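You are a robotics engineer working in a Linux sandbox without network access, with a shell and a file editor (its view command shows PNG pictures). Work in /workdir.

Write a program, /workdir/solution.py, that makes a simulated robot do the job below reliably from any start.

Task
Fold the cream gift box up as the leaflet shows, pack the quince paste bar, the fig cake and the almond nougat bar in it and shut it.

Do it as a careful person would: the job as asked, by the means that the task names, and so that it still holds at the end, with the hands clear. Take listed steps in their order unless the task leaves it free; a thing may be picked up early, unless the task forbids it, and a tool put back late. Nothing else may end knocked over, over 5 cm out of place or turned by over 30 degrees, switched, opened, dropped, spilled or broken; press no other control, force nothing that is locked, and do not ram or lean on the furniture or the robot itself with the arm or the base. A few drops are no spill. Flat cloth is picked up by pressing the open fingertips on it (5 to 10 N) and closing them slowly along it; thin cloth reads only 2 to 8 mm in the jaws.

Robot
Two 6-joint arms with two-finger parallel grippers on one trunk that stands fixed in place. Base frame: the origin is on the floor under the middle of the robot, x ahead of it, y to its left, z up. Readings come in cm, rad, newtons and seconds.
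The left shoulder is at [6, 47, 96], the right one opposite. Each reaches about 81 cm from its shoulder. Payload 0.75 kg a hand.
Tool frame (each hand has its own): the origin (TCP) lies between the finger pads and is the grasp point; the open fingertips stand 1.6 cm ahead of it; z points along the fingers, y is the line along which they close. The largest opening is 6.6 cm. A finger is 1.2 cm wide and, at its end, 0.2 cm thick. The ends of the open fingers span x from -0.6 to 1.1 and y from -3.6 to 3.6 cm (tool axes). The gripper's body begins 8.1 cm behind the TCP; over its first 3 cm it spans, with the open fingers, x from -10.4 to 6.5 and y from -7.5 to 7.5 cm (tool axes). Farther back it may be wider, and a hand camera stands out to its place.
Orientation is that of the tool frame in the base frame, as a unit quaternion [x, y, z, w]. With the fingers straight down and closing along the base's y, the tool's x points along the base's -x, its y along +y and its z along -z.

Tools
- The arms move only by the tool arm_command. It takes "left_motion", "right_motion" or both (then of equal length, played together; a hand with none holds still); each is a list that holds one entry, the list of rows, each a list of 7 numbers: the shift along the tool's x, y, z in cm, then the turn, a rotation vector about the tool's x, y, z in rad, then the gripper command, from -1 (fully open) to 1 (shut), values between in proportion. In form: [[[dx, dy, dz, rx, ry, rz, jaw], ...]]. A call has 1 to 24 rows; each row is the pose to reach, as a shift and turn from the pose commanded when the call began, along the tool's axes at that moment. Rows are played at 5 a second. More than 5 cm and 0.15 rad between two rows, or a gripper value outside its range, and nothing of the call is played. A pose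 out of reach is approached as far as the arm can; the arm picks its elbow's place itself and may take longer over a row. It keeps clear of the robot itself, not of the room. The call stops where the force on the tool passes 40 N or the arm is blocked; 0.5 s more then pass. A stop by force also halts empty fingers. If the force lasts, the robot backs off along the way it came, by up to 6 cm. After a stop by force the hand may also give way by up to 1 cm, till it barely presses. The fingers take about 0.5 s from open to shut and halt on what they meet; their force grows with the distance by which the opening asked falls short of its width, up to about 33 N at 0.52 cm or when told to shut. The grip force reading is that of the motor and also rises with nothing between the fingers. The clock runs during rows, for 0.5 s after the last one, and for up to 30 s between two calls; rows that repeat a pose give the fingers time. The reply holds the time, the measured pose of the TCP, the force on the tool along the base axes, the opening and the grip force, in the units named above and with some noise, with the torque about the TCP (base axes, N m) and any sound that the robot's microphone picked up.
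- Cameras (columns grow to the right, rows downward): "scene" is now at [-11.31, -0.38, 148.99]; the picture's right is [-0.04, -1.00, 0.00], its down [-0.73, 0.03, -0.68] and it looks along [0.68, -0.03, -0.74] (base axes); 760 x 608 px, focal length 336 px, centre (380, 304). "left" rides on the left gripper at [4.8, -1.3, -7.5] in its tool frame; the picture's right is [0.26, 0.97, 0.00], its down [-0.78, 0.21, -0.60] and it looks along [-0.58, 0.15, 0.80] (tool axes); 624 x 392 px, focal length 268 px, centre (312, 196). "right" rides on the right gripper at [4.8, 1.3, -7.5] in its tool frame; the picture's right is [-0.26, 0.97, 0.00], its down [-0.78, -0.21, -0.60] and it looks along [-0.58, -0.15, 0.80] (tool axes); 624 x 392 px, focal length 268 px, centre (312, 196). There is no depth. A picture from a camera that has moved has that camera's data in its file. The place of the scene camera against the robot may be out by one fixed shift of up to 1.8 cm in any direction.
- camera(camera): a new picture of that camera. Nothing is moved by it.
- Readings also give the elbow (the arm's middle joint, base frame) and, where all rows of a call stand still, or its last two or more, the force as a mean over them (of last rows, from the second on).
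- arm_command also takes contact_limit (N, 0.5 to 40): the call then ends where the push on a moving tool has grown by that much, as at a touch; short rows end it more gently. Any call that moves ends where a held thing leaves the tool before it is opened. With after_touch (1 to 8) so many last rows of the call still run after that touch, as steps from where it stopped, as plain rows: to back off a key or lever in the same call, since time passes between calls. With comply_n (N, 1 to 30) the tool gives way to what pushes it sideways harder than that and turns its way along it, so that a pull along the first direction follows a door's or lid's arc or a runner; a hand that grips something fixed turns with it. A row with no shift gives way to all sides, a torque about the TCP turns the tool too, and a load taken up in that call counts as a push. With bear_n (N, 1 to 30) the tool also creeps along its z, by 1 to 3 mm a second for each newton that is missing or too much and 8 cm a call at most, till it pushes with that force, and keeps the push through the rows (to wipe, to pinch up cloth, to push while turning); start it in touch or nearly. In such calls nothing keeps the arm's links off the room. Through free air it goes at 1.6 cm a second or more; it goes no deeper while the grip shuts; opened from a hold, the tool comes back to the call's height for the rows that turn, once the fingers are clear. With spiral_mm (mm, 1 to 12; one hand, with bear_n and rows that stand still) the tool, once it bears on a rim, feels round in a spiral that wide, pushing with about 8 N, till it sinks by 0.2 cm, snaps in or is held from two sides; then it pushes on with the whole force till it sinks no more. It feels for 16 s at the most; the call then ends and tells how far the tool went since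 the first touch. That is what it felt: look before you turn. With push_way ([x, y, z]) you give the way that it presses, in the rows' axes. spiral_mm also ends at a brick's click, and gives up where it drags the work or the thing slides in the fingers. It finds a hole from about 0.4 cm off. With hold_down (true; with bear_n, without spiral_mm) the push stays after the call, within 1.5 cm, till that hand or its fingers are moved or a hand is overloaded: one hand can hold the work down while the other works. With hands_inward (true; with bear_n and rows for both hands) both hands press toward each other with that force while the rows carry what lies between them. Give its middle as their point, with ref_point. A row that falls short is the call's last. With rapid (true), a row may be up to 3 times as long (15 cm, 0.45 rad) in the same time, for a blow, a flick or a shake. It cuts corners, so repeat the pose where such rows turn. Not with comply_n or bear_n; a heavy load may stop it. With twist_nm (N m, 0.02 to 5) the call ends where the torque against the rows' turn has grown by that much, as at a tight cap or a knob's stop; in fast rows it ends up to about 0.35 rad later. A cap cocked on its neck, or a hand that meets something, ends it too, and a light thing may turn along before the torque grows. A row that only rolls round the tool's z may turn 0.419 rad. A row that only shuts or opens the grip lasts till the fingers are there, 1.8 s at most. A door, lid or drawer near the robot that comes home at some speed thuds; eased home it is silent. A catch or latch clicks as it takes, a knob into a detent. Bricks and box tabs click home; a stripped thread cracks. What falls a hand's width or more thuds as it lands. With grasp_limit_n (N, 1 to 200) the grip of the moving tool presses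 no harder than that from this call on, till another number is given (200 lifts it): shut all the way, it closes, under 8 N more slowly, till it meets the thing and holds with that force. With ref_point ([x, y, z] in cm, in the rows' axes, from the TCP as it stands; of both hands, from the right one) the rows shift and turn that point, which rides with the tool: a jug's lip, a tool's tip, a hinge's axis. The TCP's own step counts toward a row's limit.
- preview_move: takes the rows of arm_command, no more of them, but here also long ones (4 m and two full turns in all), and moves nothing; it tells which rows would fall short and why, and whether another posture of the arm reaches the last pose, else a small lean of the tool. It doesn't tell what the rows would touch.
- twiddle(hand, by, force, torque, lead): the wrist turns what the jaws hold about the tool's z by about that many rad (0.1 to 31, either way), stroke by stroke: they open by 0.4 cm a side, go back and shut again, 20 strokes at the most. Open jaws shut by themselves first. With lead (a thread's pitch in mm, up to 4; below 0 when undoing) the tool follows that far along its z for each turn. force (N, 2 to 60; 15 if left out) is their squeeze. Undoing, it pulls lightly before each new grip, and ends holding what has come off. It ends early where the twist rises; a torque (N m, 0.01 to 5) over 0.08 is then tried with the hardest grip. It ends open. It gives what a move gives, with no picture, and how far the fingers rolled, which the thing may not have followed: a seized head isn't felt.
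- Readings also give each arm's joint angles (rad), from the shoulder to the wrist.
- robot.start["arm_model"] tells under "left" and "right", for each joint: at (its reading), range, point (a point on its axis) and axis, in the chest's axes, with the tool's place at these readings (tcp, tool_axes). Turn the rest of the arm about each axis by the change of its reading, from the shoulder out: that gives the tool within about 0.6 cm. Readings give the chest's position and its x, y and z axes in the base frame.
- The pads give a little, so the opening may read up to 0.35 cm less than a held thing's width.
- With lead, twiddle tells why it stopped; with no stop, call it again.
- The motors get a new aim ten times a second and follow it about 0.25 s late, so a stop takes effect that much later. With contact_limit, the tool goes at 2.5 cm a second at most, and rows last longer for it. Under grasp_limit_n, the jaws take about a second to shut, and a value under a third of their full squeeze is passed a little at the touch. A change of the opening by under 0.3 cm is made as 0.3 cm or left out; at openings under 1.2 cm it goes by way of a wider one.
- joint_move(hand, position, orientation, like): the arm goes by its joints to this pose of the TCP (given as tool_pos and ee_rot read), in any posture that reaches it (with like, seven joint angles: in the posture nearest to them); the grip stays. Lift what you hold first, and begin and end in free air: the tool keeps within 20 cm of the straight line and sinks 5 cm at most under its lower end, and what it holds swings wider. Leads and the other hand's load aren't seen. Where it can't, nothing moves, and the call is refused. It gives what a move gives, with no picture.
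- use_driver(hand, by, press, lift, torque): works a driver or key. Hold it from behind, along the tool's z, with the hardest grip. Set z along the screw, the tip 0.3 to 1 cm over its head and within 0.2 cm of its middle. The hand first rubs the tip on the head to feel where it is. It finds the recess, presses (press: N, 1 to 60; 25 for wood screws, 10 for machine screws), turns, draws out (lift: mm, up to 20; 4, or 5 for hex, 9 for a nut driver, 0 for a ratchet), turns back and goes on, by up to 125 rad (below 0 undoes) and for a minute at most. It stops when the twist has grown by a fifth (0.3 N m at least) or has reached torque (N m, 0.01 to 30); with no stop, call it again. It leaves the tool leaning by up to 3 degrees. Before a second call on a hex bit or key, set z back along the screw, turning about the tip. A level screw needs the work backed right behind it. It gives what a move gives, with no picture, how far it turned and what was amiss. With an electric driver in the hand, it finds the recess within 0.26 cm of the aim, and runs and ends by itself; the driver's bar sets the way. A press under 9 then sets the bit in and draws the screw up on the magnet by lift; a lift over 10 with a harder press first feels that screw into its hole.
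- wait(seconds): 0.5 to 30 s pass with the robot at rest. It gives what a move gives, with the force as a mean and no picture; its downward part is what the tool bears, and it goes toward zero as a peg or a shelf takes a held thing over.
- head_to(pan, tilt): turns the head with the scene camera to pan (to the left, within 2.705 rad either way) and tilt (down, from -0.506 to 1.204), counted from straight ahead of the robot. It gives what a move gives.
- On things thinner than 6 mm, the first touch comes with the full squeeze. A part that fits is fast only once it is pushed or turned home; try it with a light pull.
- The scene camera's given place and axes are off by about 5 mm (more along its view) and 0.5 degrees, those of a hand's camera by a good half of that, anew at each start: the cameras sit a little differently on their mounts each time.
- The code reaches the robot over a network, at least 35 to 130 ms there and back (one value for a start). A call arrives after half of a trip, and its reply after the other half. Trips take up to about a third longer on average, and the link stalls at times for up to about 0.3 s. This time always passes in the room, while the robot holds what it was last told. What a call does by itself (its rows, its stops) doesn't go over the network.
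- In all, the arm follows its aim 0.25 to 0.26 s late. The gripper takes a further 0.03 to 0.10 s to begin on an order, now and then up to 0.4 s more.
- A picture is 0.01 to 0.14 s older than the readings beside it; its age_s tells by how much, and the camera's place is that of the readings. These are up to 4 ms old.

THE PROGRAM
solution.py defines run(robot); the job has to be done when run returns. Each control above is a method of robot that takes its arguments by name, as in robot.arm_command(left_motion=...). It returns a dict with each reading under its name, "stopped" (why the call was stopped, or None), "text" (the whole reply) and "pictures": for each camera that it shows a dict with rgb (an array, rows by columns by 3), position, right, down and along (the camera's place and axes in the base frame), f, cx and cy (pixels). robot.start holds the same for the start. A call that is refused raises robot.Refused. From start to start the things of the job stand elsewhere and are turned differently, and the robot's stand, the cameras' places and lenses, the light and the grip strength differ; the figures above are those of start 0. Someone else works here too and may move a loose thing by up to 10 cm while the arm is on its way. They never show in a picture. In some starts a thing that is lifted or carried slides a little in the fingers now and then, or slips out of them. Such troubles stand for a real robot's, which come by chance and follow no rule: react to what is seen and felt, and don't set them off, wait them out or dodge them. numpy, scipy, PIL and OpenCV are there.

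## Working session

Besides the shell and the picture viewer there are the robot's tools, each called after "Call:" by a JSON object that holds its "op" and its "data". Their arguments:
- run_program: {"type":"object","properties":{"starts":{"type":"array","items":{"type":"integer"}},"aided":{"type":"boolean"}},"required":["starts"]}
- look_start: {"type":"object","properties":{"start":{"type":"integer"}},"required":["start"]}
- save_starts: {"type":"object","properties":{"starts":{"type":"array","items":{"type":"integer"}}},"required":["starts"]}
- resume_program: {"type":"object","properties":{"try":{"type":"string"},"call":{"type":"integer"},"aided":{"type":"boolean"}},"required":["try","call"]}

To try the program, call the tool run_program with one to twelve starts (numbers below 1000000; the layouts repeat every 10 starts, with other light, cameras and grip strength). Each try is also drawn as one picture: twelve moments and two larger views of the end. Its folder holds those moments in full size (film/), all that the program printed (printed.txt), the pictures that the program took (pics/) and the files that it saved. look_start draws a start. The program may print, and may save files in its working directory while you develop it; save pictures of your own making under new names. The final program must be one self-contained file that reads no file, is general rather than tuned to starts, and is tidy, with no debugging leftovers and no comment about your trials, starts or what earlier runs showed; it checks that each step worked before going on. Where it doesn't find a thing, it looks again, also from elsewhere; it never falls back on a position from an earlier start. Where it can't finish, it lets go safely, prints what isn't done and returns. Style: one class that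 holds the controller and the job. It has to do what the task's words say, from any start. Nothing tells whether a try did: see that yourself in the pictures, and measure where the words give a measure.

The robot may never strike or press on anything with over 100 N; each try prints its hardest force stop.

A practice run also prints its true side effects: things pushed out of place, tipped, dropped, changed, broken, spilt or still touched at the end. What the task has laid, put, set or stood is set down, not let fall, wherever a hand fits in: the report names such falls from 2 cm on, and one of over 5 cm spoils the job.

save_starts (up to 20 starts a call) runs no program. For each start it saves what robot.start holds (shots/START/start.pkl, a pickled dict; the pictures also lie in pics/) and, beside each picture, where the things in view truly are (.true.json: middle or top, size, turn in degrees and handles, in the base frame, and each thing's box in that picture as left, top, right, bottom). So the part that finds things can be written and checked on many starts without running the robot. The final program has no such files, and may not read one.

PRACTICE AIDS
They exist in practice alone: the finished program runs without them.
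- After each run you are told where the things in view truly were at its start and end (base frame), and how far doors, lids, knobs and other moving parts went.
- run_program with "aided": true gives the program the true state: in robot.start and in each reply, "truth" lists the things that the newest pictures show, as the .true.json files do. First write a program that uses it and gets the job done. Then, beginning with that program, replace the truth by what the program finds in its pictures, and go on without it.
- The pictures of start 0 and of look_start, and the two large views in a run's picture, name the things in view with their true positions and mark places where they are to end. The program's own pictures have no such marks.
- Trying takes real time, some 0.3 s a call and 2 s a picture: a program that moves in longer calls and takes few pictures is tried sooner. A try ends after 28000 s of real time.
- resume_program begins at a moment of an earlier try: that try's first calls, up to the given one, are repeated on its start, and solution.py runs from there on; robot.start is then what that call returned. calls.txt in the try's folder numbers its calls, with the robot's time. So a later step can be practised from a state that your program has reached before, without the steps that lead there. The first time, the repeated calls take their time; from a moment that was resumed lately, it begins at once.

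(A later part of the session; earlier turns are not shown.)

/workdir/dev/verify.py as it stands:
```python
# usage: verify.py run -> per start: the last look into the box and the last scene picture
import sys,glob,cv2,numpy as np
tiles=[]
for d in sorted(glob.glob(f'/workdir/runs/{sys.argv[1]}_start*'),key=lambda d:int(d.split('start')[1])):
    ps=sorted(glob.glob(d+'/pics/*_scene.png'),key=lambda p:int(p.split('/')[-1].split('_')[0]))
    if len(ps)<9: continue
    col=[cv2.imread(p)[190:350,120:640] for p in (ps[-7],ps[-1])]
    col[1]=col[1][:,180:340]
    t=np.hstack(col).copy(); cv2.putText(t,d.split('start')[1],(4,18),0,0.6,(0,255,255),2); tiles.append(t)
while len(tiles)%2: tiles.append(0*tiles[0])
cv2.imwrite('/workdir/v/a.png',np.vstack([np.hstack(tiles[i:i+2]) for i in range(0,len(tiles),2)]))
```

Call:
{"op": "run_program", "data": {"starts": [100,101,102,103,104,105,106,107,108,109]}}

```text
start 100: the program ran to its end; ended at 974 s after 538 calls; force stops 0; side effects: none; picture: runs/123_start100/film.png
truly, at the start (base frame, cm): cream gift box middle [48.4, -1.8, 74.1], turned 120.0 degrees; quince paste bar middle [40.0, 30.3, 75.0], turned 85.0 degrees; cream gift box inside top [48.1, -2.0, 74.3], turned 120.0 degrees; fig cake middle [51.2, 41.6, 75.0], turned -37.0 degrees; almond nougat bar middle [66.9, -39.6, 75.0], turned 100.0 degrees; cream gift box lid middle [34.1, -10.3, 74.1], turned to -0.0 degrees (shut 90.0, open 0.0); cream gift box tuck flap middle [27.3, -14.2, 74.1], turned to -0.0 degrees (shut 90.0, open 0.0); cream gift box left lid wing middle [39.6, -19.9, 74.1], turned to 0.0 degrees (shut 90.0, open 0.0); cream gift box back wall middle [41.2, -6.1, 74.1], turned to -0.0 degrees (shut 90.0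, open 0.0); cream gift box right lid wing middle [28.3, -0.7, 74.1], turned to 0.0 degrees (shut 90.0, open 0.0); cream gift box left back ear middle [47.6, -16.8, 74.1], turned to 0.0 degrees (shut 90.0, open 0.0); cream gift box right inner wall middle [38.9, 14.5, 74.1], turned to 0.0 degrees (shut 90.0, open 0.0); cream gift box right wall top middle [40.3, 11.9, 74.1], turned to 0.0 degrees (shut 90.0, open 0.0); cream gift box right back ear middle [35.0, 4.8, 74.1], turned to 0.0 degrees (shut 90.0, open 0.0); cream gift box right outer wall middle [41.9, 9.4, 74.1], turned to 0.0 degrees (shut 90.0, open 0.0); cream gift box left outer wall middle [55.0, -13.1, 74.1], turned to -0.0 degrees (shut 90.0, open 0.0)
truly, at the end (base frame, cm): cream gift box right wall top middle [37.5, -10.4, 79.4], turned to 92.8 degrees (shut 90.0, open 0.0); cream gift box left wall top middle [37.5, 9.7, 79.4], turned to 93.3 degrees (shut 90.0, open 0.0); cream gift box right outer wall middle [37.5, -10.7, 76.8], turned to 89.5 degrees (shut 90.0, open 0.0); cream gift box left outer wall middle [37.5, 10.0, 76.8], turned to 89.5 degrees (shut 90.0, open 0.0); cream gift box right inner wall middle [37.5, -10.0, 76.8], turned to 86.5 degrees (shut 90.0, open 0.0); cream gift box left inner wall middle [37.5, 9.3, 76.8], turned to 85.9 degrees (shut 90.0, open 0.0); cream gift box left lid wing middle [37.5, 8.6, 77.3], turned to 98.5 degrees (shut 90.0, open 0.0)
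truly, parts that move: cream gift box lid turns from 90 (shut) to 0 (open) degrees: -0 at the start, -0 to 91.2 on the way, 91.2 at the end; cream gift box tuck flap turns from 90 (shut) to 0 (open) degrees: -0 at the start, -1.4 to 115.1 on the way, 88.3 at the end; cream gift box left lid wing turns from 90 (shut) to 0 (open) degrees: 0 at the start, -3.2 to 172 on the way, 98.5 at the end; cream gift box back wall turns from 90 (shut) to 0 (open) degrees: -0 at the start, -0 to 91.5 on the way, 91.2 at the end; cream gift box right lid wing turns from 90 (shut) to 0 (open) degrees: 0 at the start, -1.5 to 172 on the way, 95.2 at the end; cream gift box left back ear turns from 90 (shut) to 0 (open) degrees: 0 at the start, -30.4 to 156.9 on the way, 89.5 at the end; cream gift box right inner wall turns from 90 (shut) to 0 (open) degrees: 0 at the start, 0 to 108.8 on the way, 86.5 at the end; cream gift box right wall top turns from 90 (shut) to 0 (open) degrees: 0 at the start, -0.1 to 98.6 on the way, 92.8 at the end
The box is folded, packed and shut.

start 101: the program ran to its end; ended at 982 s after 530 calls; force stops 0; side effects: none; picture: runs/123_start101/film.png
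truly, at the start (base frame, cm): cream gift box middle [47.6, -7.7, 74.1], turned 72.0 degrees; quince paste bar middle [32.7, 29.9, 75.0], turned -76.0 degrees; cream gift box inside top [47.2, -7.6, 74.3], turned 72.0 degrees; fig cake middle [44.8, 33.4, 75.0], turned -57.0 degrees; almond nougat bar middle [34.9, -42.9, 75.0], turned -22.0 degrees; cream gift box left back ear middle [35.9, -17.1, 74.1], turned to 0.0 degrees (shut 90.0, open 0.0); cream gift box left outer wall middle [43.6, -20.1, 74.1], turned to -0.0 degrees (shut 90.0, open 0.0); cream gift box back wall middle [39.6, -5.1, 74.1], turned to -0.0 degrees (shut 90.0, open 0.0); cream gift box left wall top middle [42.7, -22.9, 74.1], turned to 0.0 degrees (shut 90.0, open 0.0); cream gift box right lid wing middle [35.0, 8.0, 74.1], turned to 0.0 degrees (shut 90.0, open 0.0); cream gift box left lid wing middle [28.2, -13.2, 74.1], turned to 0.0 degrees (shut 90.0, open 0.0); cream gift box left inner wall middle [41.8, -25.7, 74.1], turned to 0.0 degrees (shut 90.0, open 0.0); cream gift box right back ear middle [43.5, 6.8, 74.1], turned to 0.0 degrees (shut 90.0, open 0.0); cream gift box lid middle [31.7, -2.6, 74.1], turned to -0.0 degrees (shut 90.0, open 0.0); cream gift box left front ear middle [51.7, -22.1, 74.1], turned to -0.0 degrees (shut 90.0, open 0.0); cream gift box front wall middle [55.6, -10.2, 74.1], turned to 0.0 degrees (shut 90.0, open 0.0)
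truly, at the end (base frame, cm): cream gift box right wall top middle [36.5, -10.5, 79.4], turned to 93.4 degrees (shut 90.0, open 0.0); cream gift box left wall top middle [37.3, 9.5, 79.4], turned to 92.8 degrees (shut 90.0, open 0.0); cream gift box right outer wall middle [36.4, -10.8, 76.8], turned to 89.5 degrees (shut 90.0, open 0.0); cream gift box right inner wall middle [36.5, -10.1, 76.8], turned to 85.8 degrees (shut 90.0, open 0.0); cream gift box left outer wall middle [37.4, 9.9, 76.8], turned to 89.5 degrees (shut 90.0, open 0.0); cream gift box left inner wall middle [37.3, 9.2, 76.8], turned to 86.4 degrees (shut 90.0, open 0.0); cream gift box left lid wing middle [37.3, 8.4, 77.3], turned to 99.1 degrees (shut 90.0, open 0.0)
truly, parts that move: cream gift box left back ear turns from 90 (shut) to 0 (open) degrees: 0 at the start, -33.1 to 155.3 on the way, 89.5 at the end; cream gift box left outer wall turns from 90 (shut) to 0 (open) degrees: -0 at the start, -0 to 90.6 on the way, 89.5 at the end; cream gift box back wall turns from 90 (shut) to 0 (open) degrees: -0 at the start, -0 to 91.5 on the way, 91.3 at the end; cream gift box left wall top turns from 90 (shut) to 0 (open) degrees: 0 at the start, -0.1 to 98 on the way, 92.8 at the end; cream gift box right lid wing turns from 90 (shut) to 0 (open) degrees: 0 at the start, -1.5 to 172 on the way, 95.6 at the end; cream gift box left lid wing turns from 90 (shut) to 0 (open) degrees: 0 at the start, -4.5 to 172 on the way, 99.1 at the end; cream gift box left inner wall turns from 90 (shut) to 0 (open) degrees: 0 at the start, 0 to 110 on the way, 86.4 at the end; cream gift box right back ear turns from 90 (shut) to 0 (open) degrees: 0 at the start, -60.1 to 155.8 on the way, 89.5 at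 the end
The box is folded, packed and shut.

start 102: the program ran to its end; ended at 907 s after 512 calls; force stops 0; side effects: none; picture: runs/123_start102/film.png
truly, at the start (base frame, cm): cream gift box middle [36.6, -7.9, 74.1], turned -44.0 degrees; quince paste bar middle [27.1, 31.3, 75.0], turned 73.0 degrees; cream gift box inside top [36.8, -7.6, 74.3], turned -44.0 degrees; fig cake middle [53.3, 30.1, 75.0], turned 14.0 degrees; almond nougat bar middle [26.2, -26.9, 75.0], turned -43.0 degrees; cream gift box front wall middle [30.7, -13.9, 74.1], turned to 0.0 degrees (shut 90.0, open 0.0); cream gift box right front ear middle [39.8, -22.5, 74.1], turned to -0.0 degrees (shut 90.0, open 0.0); cream gift box left front ear middle [21.8, -5.1, 74.1], turned to -0.0 degrees (shut 90.0, open 0.0); cream gift box back wall middle [42.4, -1.8, 74.1], turned to -0.0 degrees (shut 90.0, open 0.0); cream gift box right outer wall middle [45.9, -16.9, 74.1], turned to -0.0 degrees (shut 90.0, open 0.0); cream gift box left outer wall middle [27.2, 1.2, 74.1], turned to -0.0 degrees (shut 90.0, open 0.0); cream gift box right wall top middle [48.0, -19.0, 74.1], turned to 0.0 degrees (shut 90.0, open 0.0); cream gift box left wall top middle [25.1, 3.3, 74.1], turned to 0.0 degrees (shut 90.0, open 0.0); cream gift box left lid wing middle [40.3, 11.9, 74.1], turned to 0.0 degrees (shut 90.0, open 0.0); cream gift box right back ear middle [51.3, -10.6, 74.1], turned to 0.0 degrees (shut 90.0, open 0.0); cream gift box left back ear middle [33.3, 6.8, 74.1], turned to 0.0 degrees (shut 90.0, open 0.0)
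truly, at the end (base frame, cm): cream gift box left wall top middle [37.7, 10.7, 79.4], turned to 93.2 degrees (shut 90.0, open 0.0); cream gift box right wall top middle [37.3, -9.3, 79.4], turned to 93.2 degrees (shut 90.0, open 0.0); cream gift box left outer wall middle [37.7, 11.0, 76.8], turned to 89.5 degrees (shut 90.0, open 0.0); cream gift box right outer wall middle [37.3, -9.7, 76.8], turned to 89.5 degrees (shut 90.0, open 0.0); cream gift box left inner wall middle [37.7, 10.3, 76.8], turned to 86.1 degrees (shut 90.0, open 0.0); cream gift box right inner wall middle [37.3, -8.9, 76.8], turned to 86.0 degrees (shut 90.0, open 0.0); cream gift box left lid wing middle [37.6, 9.6, 77.3], turned to 98.4 degrees (shut 90.0, open 0.0)
truly, parts that move: cream gift box front wall turns from 90 (shut) to 0 (open) degrees: 0 at the start, 0 to 137.5 on the way, 89.2 at the end; cream gift box right front ear turns from 90 (shut) to 0 (open) degrees: -0 at the start, -2.2 to 146.9 on the way, 89.5 at the end; cream gift box left front ear turns from 90 (shut) to 0 (open) degrees: -0 at the start, -2.6 to 155.7 on the way, 89.5 at the end; cream gift box back wall turns from 90 (shut) to 0 (open) degrees: -0 at the start, -0 to 91.5 on the way, 91 at the end; cream gift box right outer wall turns from 90 (shut) to 0 (open) degrees: -0 at the start, -0.1 to 90.5 on the way, 89.5 at the end; cream gift box left outer wall turns from 90 (shut) to 0 (open) degrees: -0 at the start, -0 to 90.6 on the way, 89.5 at the end; cream gift box right wall top turns from 90 (shut) to 0 (open) degrees: 0 at the start, -0.1 to 98.8 on the way, 93.2 at the end; cream gift box left wall top turns from 90 (shut) to 0 (open) degrees: 0 at the start, 0 to 97.5 on the way, 93.2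 at the end
The box is folded, packed and shut.

start 103: the program ran to its end; ended at 940 s after 525 calls; force stops 0; side effects: none; picture: runs/123_start103/film.png
truly, at the start (base frame, cm): cream gift box middle [30.9, 16.6, 74.1], turned -117.0 degrees; quince paste bar middle [55.1, 33.1, 75.0], turned -3.0 degrees; cream gift box inside top [31.3, 16.5, 74.3], turned -117.0 degrees; fig cake middle [33.7, 40.4, 75.0], turned 36.0 degrees; almond nougat bar middle [23.1, -28.1, 75.0], turned 67.0 degrees; cream gift box right outer wall middle [25.0, 5.0, 74.1], turned to -0.0 degrees (shut 90.0, open 0.0); cream gift box right back ear middle [32.6, 1.7, 74.1], turned to 0.0 degrees (shut 90.0, open 0.0); cream gift box right wall top middle [23.7, 2.4, 74.1], turned to 0.0 degrees (shut 90.0, open 0.0); cream gift box right inner wall middle [22.4, -0.2, 74.1], turned to 0.0 degrees (shut 90.0, open 0.0); cream gift box right lid wing middle [40.9, -0.9, 74.1], turned to 0.0 degrees (shut 90.0, open 0.0); cream gift box back wall middle [38.4, 12.9, 74.1], turned to -0.0 degrees (shut 90.0, open 0.0); cream gift box front wall middle [23.4, 20.4, 74.1], turned to 0.0 degrees (shut 90.0, open 0.0); cream gift box lid middle [45.8, 9.1, 74.1], turned to -0.0 degrees (shut 90.0, open 0.0); cream gift box left inner wall middle [39.4, 33.5, 74.1], turned to 0.0 degrees (shut 90.0, open 0.0); cream gift box tuck flap middle [52.8, 5.6, 74.1], turned to -0.0 degrees (shut 90.0, open 0.0); cream gift box left wall top middle [38.1, 30.9, 74.1], turned to 0.0 degrees (shut 90.0, open 0.0)
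truly, at the end (base frame, cm): cream gift box right wall top middle [36.7, -9.6, 79.4], turned to 93.5 degrees (shut 90.0, open 0.0); cream gift box left wall top middle [37.5, 10.4, 79.4], turned to 93.4 degrees (shut 90.0, open 0.0); cream gift box right outer wall middle [36.7, -10.0, 76.8], turned to 89.5 degrees (shut 90.0, open 0.0); cream gift box left outer wall middle [37.5, 10.7, 76.8], turned to 89.5 degrees (shut 90.0, open 0.0); cream gift box right inner wall middle [36.7, -9.2, 76.8], turned to 85.7 degrees (shut 90.0, open 0.0); cream gift box left inner wall middle [37.4, 10.0, 76.8], turned to 85.8 degrees (shut 90.0, open 0.0); cream gift box left lid wing middle [37.4, 9.3, 77.3], turned to 98.4 degrees (shut 90.0, open 0.0)
truly, parts that move: cream gift box right outer wall turns from 90 (shut) to 0 (open) degrees: -0 at the start, -0.1 to 90.5 on the way, 89.5 at the end; cream gift box right back ear turns from 90 (shut) to 0 (open) degrees: 0 at the start, -62.5 to 155.9 on the way, 89.5 at the end; cream gift box right wall top turns from 90 (shut) to 0 (open) degrees: 0 at the start, -0.1 to 98.3 on the way, 93.5 at the end; cream gift box right inner wall turns from 90 (shut) to 0 (open) degrees: 0 at the start, -0.1 to 111.4 on the way, 85.7 at the end; cream gift box right lid wing turns from 90 (shut) to 0 (open) degrees: 0 at the start, -1.5 to 172 on the way, 95.3 at the end; cream gift box back wall turns from 90 (shut) to 0 (open) degrees: -0 at the start, -0 to 91.5 on the way, 90.9 at the end; cream gift box front wall turns from 90 (shut) to 0 (open) degrees: 0 at the start, 0 to 137.5 on the way, 89.2 at the end; cream gift box lid turns from 90 (shut) to 0 (open) degrees: -0 at the start, -0 to 91.5 on the way, 91.5 at the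 end
The box is folded, packed and shut.

start 104: the program ran to its end; ended at 953 s after 541 calls; force stops 0; side effects: none; picture: runs/123_start104/film.png
truly, at the start (base frame, cm): cream gift box middle [41.7, 4.0, 74.1], turned 58.0 degrees; quince paste bar middle [36.4, 33.7, 75.0], turned -92.0 degrees; cream gift box inside top [41.4, 4.2, 74.3], turned 58.0 degrees; fig cake middle [47.3, 35.9, 75.0], turned 32.0 degrees; almond nougat bar middle [36.7, -27.5, 75.0], turned 77.0 degrees; cream gift box right back ear middle [41.4, 19.0, 74.1], turned to 0.0 degrees (shut 90.0, open 0.0); cream gift box right lid wing middle [33.5, 22.4, 74.1], turned to 0.0 degrees (shut 90.0, open 0.0); cream gift box right wall top middle [50.3, 17.5, 74.1], turned to 0.0 degrees (shut 90.0, open 0.0); cream gift box right inner wall middle [51.9, 20.0, 74.1], turned to 0.0 degrees (shut 90.0, open 0.0); cream gift box right outer wall middle [48.7, 15.0, 74.1], turned to -0.0 degrees (shut 90.0, open 0.0); cream gift box left outer wall middle [34.8, -7.0, 74.1], turned to -0.0 degrees (shut 90.0, open 0.0); cream gift box left wall top middle [33.2, -9.5, 74.1], turned to 0.0 degrees (shut 90.0, open 0.0); cream gift box left inner wall middle [31.6, -12.0, 74.1], turned to 0.0 degrees (shut 90.0, open 0.0); cream gift box left front ear middle [42.0, -11.0, 74.1], turned to -0.0 degrees (shut 90.0, open 0.0); cream gift box left back ear middle [28.1, -2.1, 74.1], turned to 0.0 degrees (shut 90.0, open 0.0); cream gift box back wall middle [34.6, 8.5, 74.1], turned to -0.0 degrees (shut 90.0, open 0.0)
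truly, at the end (base frame, cm): cream gift box left wall top middle [37.5, 10.6, 79.4], turned to 93.7 degrees (shut 90.0, open 0.0); cream gift box right wall top middle [37.4, -9.5, 79.4], turned to 93.5 degrees (shut 90.0, open 0.0); cream gift box left outer wall middle [37.5, 10.9, 76.8], turned to 89.5 degrees (shut 90.0, open 0.0); cream gift box right outer wall middle [37.4, -9.8, 76.8], turned to 89.5 degrees (shut 90.0, open 0.0); cream gift box left inner wall middle [37.5, 10.2, 76.8], turned to 85.5 degrees (shut 90.0, open 0.0); cream gift box left lid wing middle [37.5, 9.5, 77.3], turned to 98.8 degrees (shut 90.0, open 0.0); cream gift box right inner wall middle [37.4, -9.1, 76.8], turned to 85.7 degrees (shut 90.0, open 0.0)
truly, parts that move: cream gift box right back ear turns from 90 (shut) to 0 (open) degrees: 0 at the start, -61 to 156.8 on the way, 89.5 at the end; cream gift box right lid wing turns from 90 (shut) to 0 (open) degrees: 0 at the start, -1.5 to 172 on the way, 95.3 at the end; cream gift box right wall top turns from 90 (shut) to 0 (open) degrees: 0 at the start, -0.1 to 98.3 on the way, 93.5 at the end; cream gift box right inner wall turns from 90 (shut) to 0 (open) degrees: 0 at the start, 0 to 108.5 on the way, 85.7 at the end; cream gift box right outer wall turns from 90 (shut) to 0 (open) degrees: -0 at the start, -0.1 to 90.5 on the way, 89.5 at the end; cream gift box left outer wall turns from 90 (shut) to 0 (open) degrees: -0 at the start, -0 to 90.6 on the way, 89.5 at the end; cream gift box left wall top turns from 90 (shut) to 0 (open) degrees: 0 at the start, 0 to 98.1 on the way, 93.7 at the end; cream gift box left inner wall turns from 90 (shut) to 0 (open) degrees: 0 at the start, 0 to 110 on the way,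 85.5 at the end
The box is folded, packed and shut.

start 105: the program ran to its end; ended at 980 s after 519 calls; force stops 0; side effects: none; picture: runs/123_start105/film.png
truly, at the start (base frame, cm): cream gift box middle [48.5, 5.8, 74.1], turned 57.0 degrees; quince paste bar middle [44.2, 40.0, 75.0], turned -64.0 degrees; cream gift box inside top [48.2, 6.1, 74.3], turned 57.0 degrees; fig cake middle [32.2, 31.6, 75.0], turned 17.0 degrees; almond nougat bar middle [43.9, -26.6, 75.0], turned 55.0 degrees; cream gift box left back ear middle [34.8, -0.2, 74.1], turned to 0.0 degrees (shut 90.0, open 0.0); cream gift box left inner wall middle [38.2, -10.0, 74.1], turned to 0.0 degrees (shut 90.0, open 0.0); cream gift box left lid wing middle [28.4, 5.7, 74.1], turned to 0.0 degrees (shut 90.0, open 0.0); cream gift box left wall top middle [39.8, -7.6, 74.1], turned to 0.0 degrees (shut 90.0, open 0.0); cream gift box left outer wall middle [41.5, -5.1, 74.1], turned to -0.0 degrees (shut 90.0, open 0.0); cream gift box left front ear middle [48.7, -9.2, 74.1], turned to -0.0 degrees (shut 90.0, open 0.0); cream gift box back wall middle [41.5, 10.4, 74.1], turned to -0.0 degrees (shut 90.0, open 0.0); cream gift box right lid wing middle [40.5, 24.3, 74.1], turned to 0.0 degrees (shut 90.0, open 0.0); cream gift box lid middle [34.6, 14.9, 74.1], turned to -0.0 degrees (shut 90.0, open 0.0); cream gift box right back ear middle [48.4, 20.8, 74.1], turned to 0.0 degrees (shut 90.0, open 0.0); cream gift box tuck flap middle [28.0, 19.2, 74.1], turned to -0.0 degrees (shut 90.0, open 0.0)
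truly, at the end (base frame, cm): cream gift box left wall top middle [37.7, 10.6, 79.4], turned to 93.3 degrees (shut 90.0, open 0.0); cream gift box right wall top middle [37.6, -9.5, 79.4], turned to 92.7 degrees (shut 90.0, open 0.0); cream gift box left outer wall middle [37.7, 10.9, 76.8], turned to 89.5 degrees (shut 90.0, open 0.0); cream gift box left inner wall middle [37.7, 10.2, 76.8], turned to 85.9 degrees (shut 90.0, open 0.0); cream gift box left lid wing middle [37.7, 9.5, 77.3], turned to 98.8 degrees (shut 90.0, open 0.0); cream gift box right outer wall middle [37.6, -9.8, 76.8], turned to 89.5 degrees (shut 90.0, open 0.0); cream gift box right inner wall middle [37.6, -9.1, 76.8], turned to 86.5 degrees (shut 90.0, open 0.0)
truly, parts that move: cream gift box left back ear turns from 90 (shut) to 0 (open) degrees: 0 at the start, -32.7 to 155.8 on the way, 89.5 at the end; cream gift box left inner wall turns from 90 (shut) to 0 (open) degrees: 0 at the start, 0 to 111.1 on the way, 85.9 at the end; cream gift box left lid wing turns from 90 (shut) to 0 (open) degrees: 0 at the start, -3.2 to 172 on the way, 98.8 at the end; cream gift box left wall top turns from 90 (shut) to 0 (open) degrees: 0 at the start, 0 to 98.6 on the way, 93.3 at the end; cream gift box left outer wall turns from 90 (shut) to 0 (open) degrees: -0 at the start, -0.4 to 90.6 on the way, 89.5 at the end; cream gift box left front ear turns from 90 (shut) to 0 (open) degrees: -0 at the start, -2.4 to 148 on the way, 89.5 at the end; cream gift box back wall turns from 90 (shut) to 0 (open) degrees: -0 at the start, -0 to 95.5 on the way, 91.2 at the end; cream gift box right lid wing turns from 90 (shut) to 0 (open) degrees: 0 at the start, -1.5 to 172 on the way, 97.3 at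 the end
The box is folded, packed and shut.

start 106: the program ran to its end; ended at 885 s after 504 calls; force stops 0; side effects: none; picture: runs/123_start106/film.png
truly, at the start (base frame, cm): cream gift box middle [31.7, 9.9, 74.1], turned -87.0 degrees; quince paste bar middle [37.3, 34.9, 75.0], turned -173.0 degrees; cream gift box inside top [32.1, 9.9, 74.3], turned -87.0 degrees; fig cake middle [52.8, 33.3, 75.0], turned 13.0 degrees; almond nougat bar middle [44.0, -31.8, 75.0], turned -18.0 degrees; cream gift box left inner wall middle [30.8, 28.8, 74.1], turned to 0.0 degrees (shut 90.0, open 0.0); cream gift box left back ear middle [39.3, 22.8, 74.1], turned to 0.0 degrees (shut 90.0, open 0.0); cream gift box right wall top middle [32.4, -6.1, 74.1], turned to 0.0 degrees (shut 90.0, open 0.0); cream gift box left wall top middle [30.9, 25.8, 74.1], turned to 0.0 degrees (shut 90.0, open 0.0); cream gift box right outer wall middle [32.3, -3.1, 74.1], turned to -0.0 degrees (shut 90.0, open 0.0); cream gift box right front ear middle [24.0, -3.0, 74.1], turned to -0.0 degrees (shut 90.0, open 0.0); cream gift box right inner wall middle [32.6, -9.0, 74.1], turned to 0.0 degrees (shut 90.0, open 0.0); cream gift box left outer wall middle [31.0, 22.9, 74.1], turned to -0.0 degrees (shut 90.0, open 0.0); cream gift box left lid wing middle [47.9, 21.8, 74.1], turned to 0.0 degrees (shut 90.0, open 0.0); cream gift box right back ear middle [40.5, -2.2, 74.1], turned to 0.0 degrees (shut 90.0, open 0.0); cream gift box left front ear middle [22.8, 22.0, 74.1], turned to -0.0 degrees (shut 90.0, open 0.0)
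truly, at the end (base frame, cm): cream gift box right wall top middle [37.5, -10.2, 79.4], turned to 92.9 degrees (shut 90.0, open 0.0); cream gift box left wall top middle [37.5, 9.8, 79.4], turned to 92.8 degrees (shut 90.0, open 0.0); cream gift box right outer wall middle [37.5, -10.5, 76.8], turned to 89.5 degrees (shut 90.0, open 0.0); cream gift box right inner wall middle [37.5, -9.8, 76.8], turned to 86.3 degrees (shut 90.0, open 0.0); cream gift box left outer wall middle [37.5, 10.2, 76.8], turned to 89.5 degrees (shut 90.0, open 0.0); cream gift box left inner wall middle [37.5, 9.5, 76.8], turned to 86.4 degrees (shut 90.0, open 0.0); cream gift box left lid wing middle [37.4, 8.7, 77.3], turned to 98.5 degrees (shut 90.0, open 0.0)
truly, parts that move: cream gift box left inner wall turns from 90 (shut) to 0 (open) degrees: 0 at the start, 0 to 109.8 on the way, 86.4 at the end; cream gift box left back ear turns from 90 (shut) to 0 (open) degrees: 0 at the start, -33.7 to 155.6 on the way, 89.5 at the end; cream gift box right wall top turns from 90 (shut) to 0 (open) degrees: 0 at the start, 0 to 98.4 on the way, 92.9 at the end; cream gift box left wall top turns from 90 (shut) to 0 (open) degrees: 0 at the start, 0 to 98.8 on the way, 92.8 at the end; cream gift box right outer wall turns from 90 (shut) to 0 (open) degrees: -0 at the start, -0 to 90.5 on the way, 89.5 at the end; cream gift box right front ear turns from 90 (shut) to 0 (open) degrees: -0 at the start, -1.7 to 148.7 on the way, 89.5 at the end; cream gift box right inner wall turns from 90 (shut) to 0 (open) degrees: 0 at the start, 0 to 108.5 on the way, 86.3 at the end; cream gift box left outer wall turns from 90 (shut) to 0 (open) degrees: -0 at the start, -0 to 90.6 on the way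, 89.5 at the end
The box is folded, packed and shut.

start 107: the program ran to its end; ended at 985 s after 544 calls; force stops 1, the hardest at 40 N; side effects: none; picture: runs/123_start107/film.png
truly, at the start (base frame, cm): cream gift box middle [37.3, -10.1, 74.1], turned -60.0 degrees; quince paste bar middle [36.7, 33.9, 75.0], turned -105.0 degrees; cream gift box inside top [37.6, -9.9, 74.3], turned -60.0 degrees; fig cake middle [46.9, 31.6, 75.0], turned 27.0 degrees; almond nougat bar middle [30.0, -37.5, 75.0], turned -171.0 degrees; cream gift box front wall middle [30.1, -14.3, 74.1], turned to 0.0 degrees (shut 90.0, open 0.0); cream gift box left inner wall middle [27.8, 6.3, 74.1], turned to 0.0 degrees (shut 90.0, open 0.0); cream gift box left wall top middle [29.3, 3.8, 74.1], turned to 0.0 degrees (shut 90.0, open 0.0); cream gift box left back ear middle [38.2, 4.9, 74.1], turned to 0.0 degrees (shut 90.0, open 0.0); cream gift box right front ear middle [36.4, -25.0, 74.1], turned to -0.0 degrees (shut 90.0, open 0.0); cream gift box left outer wall middle [30.8, 1.2, 74.1], turned to -0.0 degrees (shut 90.0, open 0.0); cream gift box right outer wall middle [43.8, -21.3, 74.1], turned to -0.0 degrees (shut 90.0, open 0.0); cream gift box left front ear middle [23.9, -3.4, 74.1], turned to -0.0 degrees (shut 90.0, open 0.0); cream gift box back wall middle [44.6, -5.8, 74.1], turned to -0.0 degrees (shut 90.0, open 0.0); cream gift box left lid wing middle [46.2, 8.0, 74.1], turned to 0.0 degrees (shut 90.0, open 0.0); cream gift box right wall top middle [45.3, -23.9, 74.1], turned to 0.0 degrees (shut 90.0, open 0.0)
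truly, at the end (base frame, cm): cream gift box right wall top middle [37.3, -10.0, 79.4], turned to 92.7 degrees (shut 90.0, open 0.0); cream gift box left wall top middle [38.2, 10.0, 79.4], turned to 93.4 degrees (shut 90.0, open 0.0); cream gift box right outer wall middle [37.2, -10.3, 76.8], turned to 89.5 degrees (shut 90.0, open 0.0); cream gift box right inner wall middle [37.3, -9.6, 76.8], turned to 86.5 degrees (shut 90.0, open 0.0); cream gift box left outer wall middle [38.2, 10.3, 76.8], turned to 89.5 degrees (shut 90.0, open 0.0); cream gift box left inner wall middle [38.2, 9.6, 76.8], turned to 85.8 degrees (shut 90.0, open 0.0); cream gift box left lid wing middle [38.1, 8.9, 77.3], turned to 98.5 degrees (shut 90.0, open 0.0)
truly, parts that move: cream gift box front wall turns from 90 (shut) to 0 (open) degrees: 0 at the start, 0 to 137.6 on the way, 89.1 at the end; cream gift box left inner wall turns from 90 (shut) to 0 (open) degrees: 0 at the start, 0 to 110.5 on the way, 85.8 at the end; cream gift box left wall top turns from 90 (shut) to 0 (open) degrees: 0 at the start, 0 to 97.8 on the way, 93.4 at the end; cream gift box left back ear turns from 90 (shut) to 0 (open) degrees: 0 at the start, -30.7 to 156.8 on the way, 89.5 at the end; cream gift box right front ear turns from 90 (shut) to 0 (open) degrees: -0 at the start, -2.4 to 152.1 on the way, 89.5 at the end; cream gift box left outer wall turns from 90 (shut) to 0 (open) degrees: -0 at the start, -0 to 90.6 on the way, 89.5 at the end; cream gift box right outer wall turns from 90 (shut) to 0 (open) degrees: -0 at the start, -0.1 to 90.5 on the way, 89.5 at the end; cream gift box left front ear turns from 90 (shut) to 0 (open) degrees: -0 at the start, -2.8 to 150.3 on the way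, 89.5 at the end
raising the front wall: the right hand was stopped
The box is folded, packed and shut.

start 108: the program ran to its end; ended at 1007 s after 548 calls; force stops 1, the hardest at 40 N; side effects: none; picture: runs/123_start108/film.png
truly, at the start (base frame, cm): cream gift box middle [35.8, -1.9, 74.1], turned -126.0 degrees; quince paste bar middle [28.2, 29.0, 75.0], turned -36.0 degrees; cream gift box inside top [36.2, -2.1, 74.3], turned -126.0 degrees; fig cake middle [62.7, 31.7, 75.0], turned -33.0 degrees; almond nougat bar middle [37.6, -28.0, 75.0], turned 18.0 degrees; cream gift box left front ear middle [36.5, 13.1, 74.1], turned to -0.0 degrees (shut 90.0, open 0.0); cream gift box left wall top middle [45.2, 11.1, 74.1], turned to 0.0 degrees (shut 90.0, open 0.0); cream gift box left inner wall middle [46.9, 13.4, 74.1], turned to 0.0 degrees (shut 90.0, open 0.0); cream gift box left outer wall middle [43.4, 8.6, 74.1], turned to -0.0 degrees (shut 90.0, open 0.0); cream gift box right outer wall middle [28.2, -12.4, 74.1], turned to -0.0 degrees (shut 90.0, open 0.0); cream gift box right back ear middle [35.2, -16.9, 74.1], turned to 0.0 degrees (shut 90.0, open 0.0); cream gift box right wall top middle [26.5, -14.9, 74.1], turned to 0.0 degrees (shut 90.0, open 0.0); cream gift box back wall middle [42.7, -6.8, 74.1], turned to -0.0 degrees (shut 90.0, open 0.0); cream gift box right inner wall middle [24.8, -17.2, 74.1], turned to 0.0 degrees (shut 90.0, open 0.0); cream gift box right front ear middle [21.8, -7.2, 74.1], turned to -0.0 degrees (shut 90.0, open 0.0); cream gift box front wall middle [29.0, 3.0, 74.1], turned to 0.0 degrees (shut 90.0, open 0.0)
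truly, at the end (base frame, cm): cream gift box left wall top middle [37.7, 10.5, 79.4], turned to 93.4 degrees (shut 90.0, open 0.0); cream gift box right wall top middle [37.3, -9.5, 79.4], turned to 92.7 degrees (shut 90.0, open 0.0); cream gift box left outer wall middle [37.7, 10.9, 76.8], turned to 89.5 degrees (shut 90.0, open 0.0); cream gift box left inner wall middle [37.7, 10.2, 76.8], turned to 85.8 degrees (shut 90.0, open 0.0); cream gift box left lid wing middle [37.7, 9.4, 77.3], turned to 99.0 degrees (shut 90.0, open 0.0); cream gift box right outer wall middle [37.3, -9.8, 76.8], turned to 89.5 degrees (shut 90.0, open 0.0); cream gift box right inner wall middle [37.3, -9.1, 76.8], turned to 86.6 degrees (shut 90.0, open 0.0)
truly, parts that move: cream gift box left front ear turns from 90 (shut) to 0 (open) degrees: -0 at the start, -2.3 to 145.9 on the way, 89.5 at the end; cream gift box left wall top turns from 90 (shut) to 0 (open) degrees: 0 at the start, 0 to 98 on the way, 93.4 at the end; cream gift box left inner wall turns from 90 (shut) to 0 (open) degrees: 0 at the start, 0 to 111 on the way, 85.8 at the end; cream gift box left outer wall turns from 90 (shut) to 0 (open) degrees: -0 at the start, -0 to 90.5 on the way, 89.5 at the end; cream gift box right outer wall turns from 90 (shut) to 0 (open) degrees: -0 at the start, -0.1 to 90.5 on the way, 89.5 at the end; cream gift box right back ear turns from 90 (shut) to 0 (open) degrees: 0 at the start, -65.1 to 158 on the way, 89.5 at the end; cream gift box right wall top turns from 90 (shut) to 0 (open) degrees: 0 at the start, -0.1 to 98.2 on the way, 92.7 at the end; cream gift box back wall turns from 90 (shut) to 0 (open) degrees: -0 at the start, -0 to 91.5 on the way, 91.2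 at the end
raising the front wall: the right hand was stopped
The box is folded, packed and shut.

start 109: the program ran to its end; ended at 919 s after 518 calls; force stops 0; side effects: none; picture: runs/123_start109/film.png
truly, at the start (base frame, cm): cream gift box middle [32.5, 8.6, 74.1], turned -163.0 degrees; quince paste bar middle [30.5, 33.7, 75.0], turned -9.0 degrees; cream gift box inside top [32.6, 8.2, 74.3], turned -163.0 degrees; fig cake middle [51.5, 35.0, 75.0], turned -149.0 degrees; almond nougat bar middle [42.2, -29.0, 75.0], turned 20.0 degrees; cream gift box lid middle [37.5, -7.3, 74.1], turned to -0.0 degrees (shut 90.0, open 0.0); cream gift box left front ear middle [41.9, 20.3, 74.1], turned to -0.0 degrees (shut 90.0, open 0.0); cream gift box back wall middle [35.0, 0.6, 74.1], turned to -0.0 degrees (shut 90.0, open 0.0); cream gift box right lid wing middle [26.9, -10.7, 74.1], turned to 0.0 degrees (shut 90.0, open 0.0); cream gift box tuck flap middle [39.8, -14.8, 74.1], turned to -0.0 degrees (shut 90.0, open 0.0); cream gift box front wall middle [30.0, 16.6, 74.1], turned to 0.0 degrees (shut 90.0, open 0.0); cream gift box right back ear middle [23.0, -3.0, 74.1], turned to 0.0 degrees (shut 90.0, open 0.0); cream gift box left lid wing middle [48.1, -4.1, 74.1], turned to 0.0 degrees (shut 90.0, open 0.0); cream gift box left outer wall middle [44.9, 12.5, 74.1], turned to -0.0 degrees (shut 90.0, open 0.0); cream gift box left back ear middle [46.9, 4.5, 74.1], turned to 0.0 degrees (shut 90.0, open 0.0); cream gift box left wall top middle [47.7, 13.4, 74.1], turned to 0.0 degrees (shut 90.0, open 0.0)
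truly, at the end (base frame, cm): cream gift box left wall top middle [38.1, 10.0, 79.4], turned to 93.6 degrees (shut 90.0, open 0.0); cream gift box right wall top middle [37.9, -10.1, 79.4], turned to 93.7 degrees (shut 90.0, open 0.0); cream gift box left outer wall middle [38.1, 10.3, 76.8], turned to 89.5 degrees (shut 90.0, open 0.0); cream gift box right outer wall middle [37.9, -10.4, 76.8], turned to 89.5 degrees (shut 90.0, open 0.0); cream gift box left inner wall middle [38.1, 9.6, 76.8], turned to 85.6 degrees (shut 90.0, open 0.0); cream gift box right inner wall middle [37.9, -9.7, 76.8], turned to 85.5 degrees (shut 90.0, open 0.0); cream gift box left lid wing middle [38.1, 8.9, 77.3], turned to 98.2 degrees (shut 90.0, open 0.0)
truly, parts that move: cream gift box lid turns from 90 (shut) to 0 (open) degrees: -0 at the start, -2.2 to 91 on the way, 91 at the end; cream gift box left front ear turns from 90 (shut) to 0 (open) degrees: -0 at the start, -2.3 to 147.9 on the way, 89.5 at the end; cream gift box back wall turns from 90 (shut) to 0 (open) degrees: -0 at the start, -0 to 91.5 on the way, 91.3 at the end; cream gift box right lid wing turns from 90 (shut) to 0 (open) degrees: 0 at the start, -0.4 to 172 on the way, 95.2 at the end; cream gift box tuck flap turns from 90 (shut) to 0 (open) degrees: -0 at the start, -1.1 to 117.3 on the way, 88.5 at the end; cream gift box front wall turns from 90 (shut) to 0 (open) degrees: 0 at the start, 0 to 137.1 on the way, 89.1 at the end; cream gift box right back ear turns from 90 (shut) to 0 (open) degrees: 0 at the start, -61.2 to 154.7 on the way, 89.5 at the end; cream gift box left lid wing turns from 90 (shut) to 0 (open) degrees: 0 at the start, -3.1 to 172 on the way, 98.2 at the end
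The box is folded, packed and shut.
```

```bash
cd /workdir && cp solution.py /tmp/solution_123.py && rm -rf /tmp/src_123 && cp -r src /tmp/src_123 && python3 dev/verify.py 123; ls runs/123_start107 | head; head -c 1500 runs/123_start107/calls.txt; grep -n -i "stop" runs/123_start107/calls.txt runs/123_start108/calls.txt | cut -c1-400
```

```text
calls.txt
film
film.png
pics
printed.txt
solution.py
1 1.1 s head_to
2 3.7 s arm_command
3 3.8 s camera
4 7.0 s arm_command
5 7.2 s camera
6 7.4 s camera
7 9.1 s arm_command
8 9.2 s camera
9 9.4 s camera
10 12.7 s arm_command
11 12.8 s camera
12 13.0 s camera
13 15.7 s arm_command
14 15.8 s camera
15 16.6 s camera
16 16.8 s camera
17 17.5 s preview_move
18 21.6 s arm_command
19 22.8 s arm_command
20 22.9 s camera
21 24.8 s arm_command
22 27.0 s arm_command
23 30.1 s arm_command
24 30.9 s arm_command
25 32.3 s arm_command
26 33.5 s arm_command
27 35.1 s arm_command
28 37.0 s arm_command
29 40.2 s arm_command
30 40.3 s camera
31 41.1 s preview_move
32 43.5 s arm_command
33 44.7 s arm_command
34 44.8 s camera
35 46.8 s arm_command
36 49.1 s arm_command
37 51.4 s arm_command
38 52.8 s arm_command
39 54.5 s arm_command
40 56.0 s arm_command
41 58.6 s arm_command
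42 58.7 s camera
43 59.5 s preview_move
44 61.9 s arm_command
45 63.1 s arm_command
46 63.2 s camera
47 65.1 s arm_command
48 67.5 s arm_command
49 70.5 s arm_command
50 71.3 s arm_command
51 72.7 s arm_command
52 74.6 s arm_command
53 76.2 s arm_command
54 78.1 s arm_command
55 81.3 s arm_command
56 81.4 s camera
57 82.1 s preview_move
58 83.9 s arm_command
59 85.1 s arm_command
60 85.2 s camera
61 87.1 s arm_command
62 89.4 s arm_command
63 92.4 s arm_command
64 93.2 s arm_command
65 94.6 s arm_command
66 95.9 s arm_command
67 97.5 s arm_command
68 98.5 s arm_command
69 101.7 s arm_command
70 101.8 s camera
71 102.5 s camera
72 106.1 s arm_command
73 107.5 s arm_command
74
```

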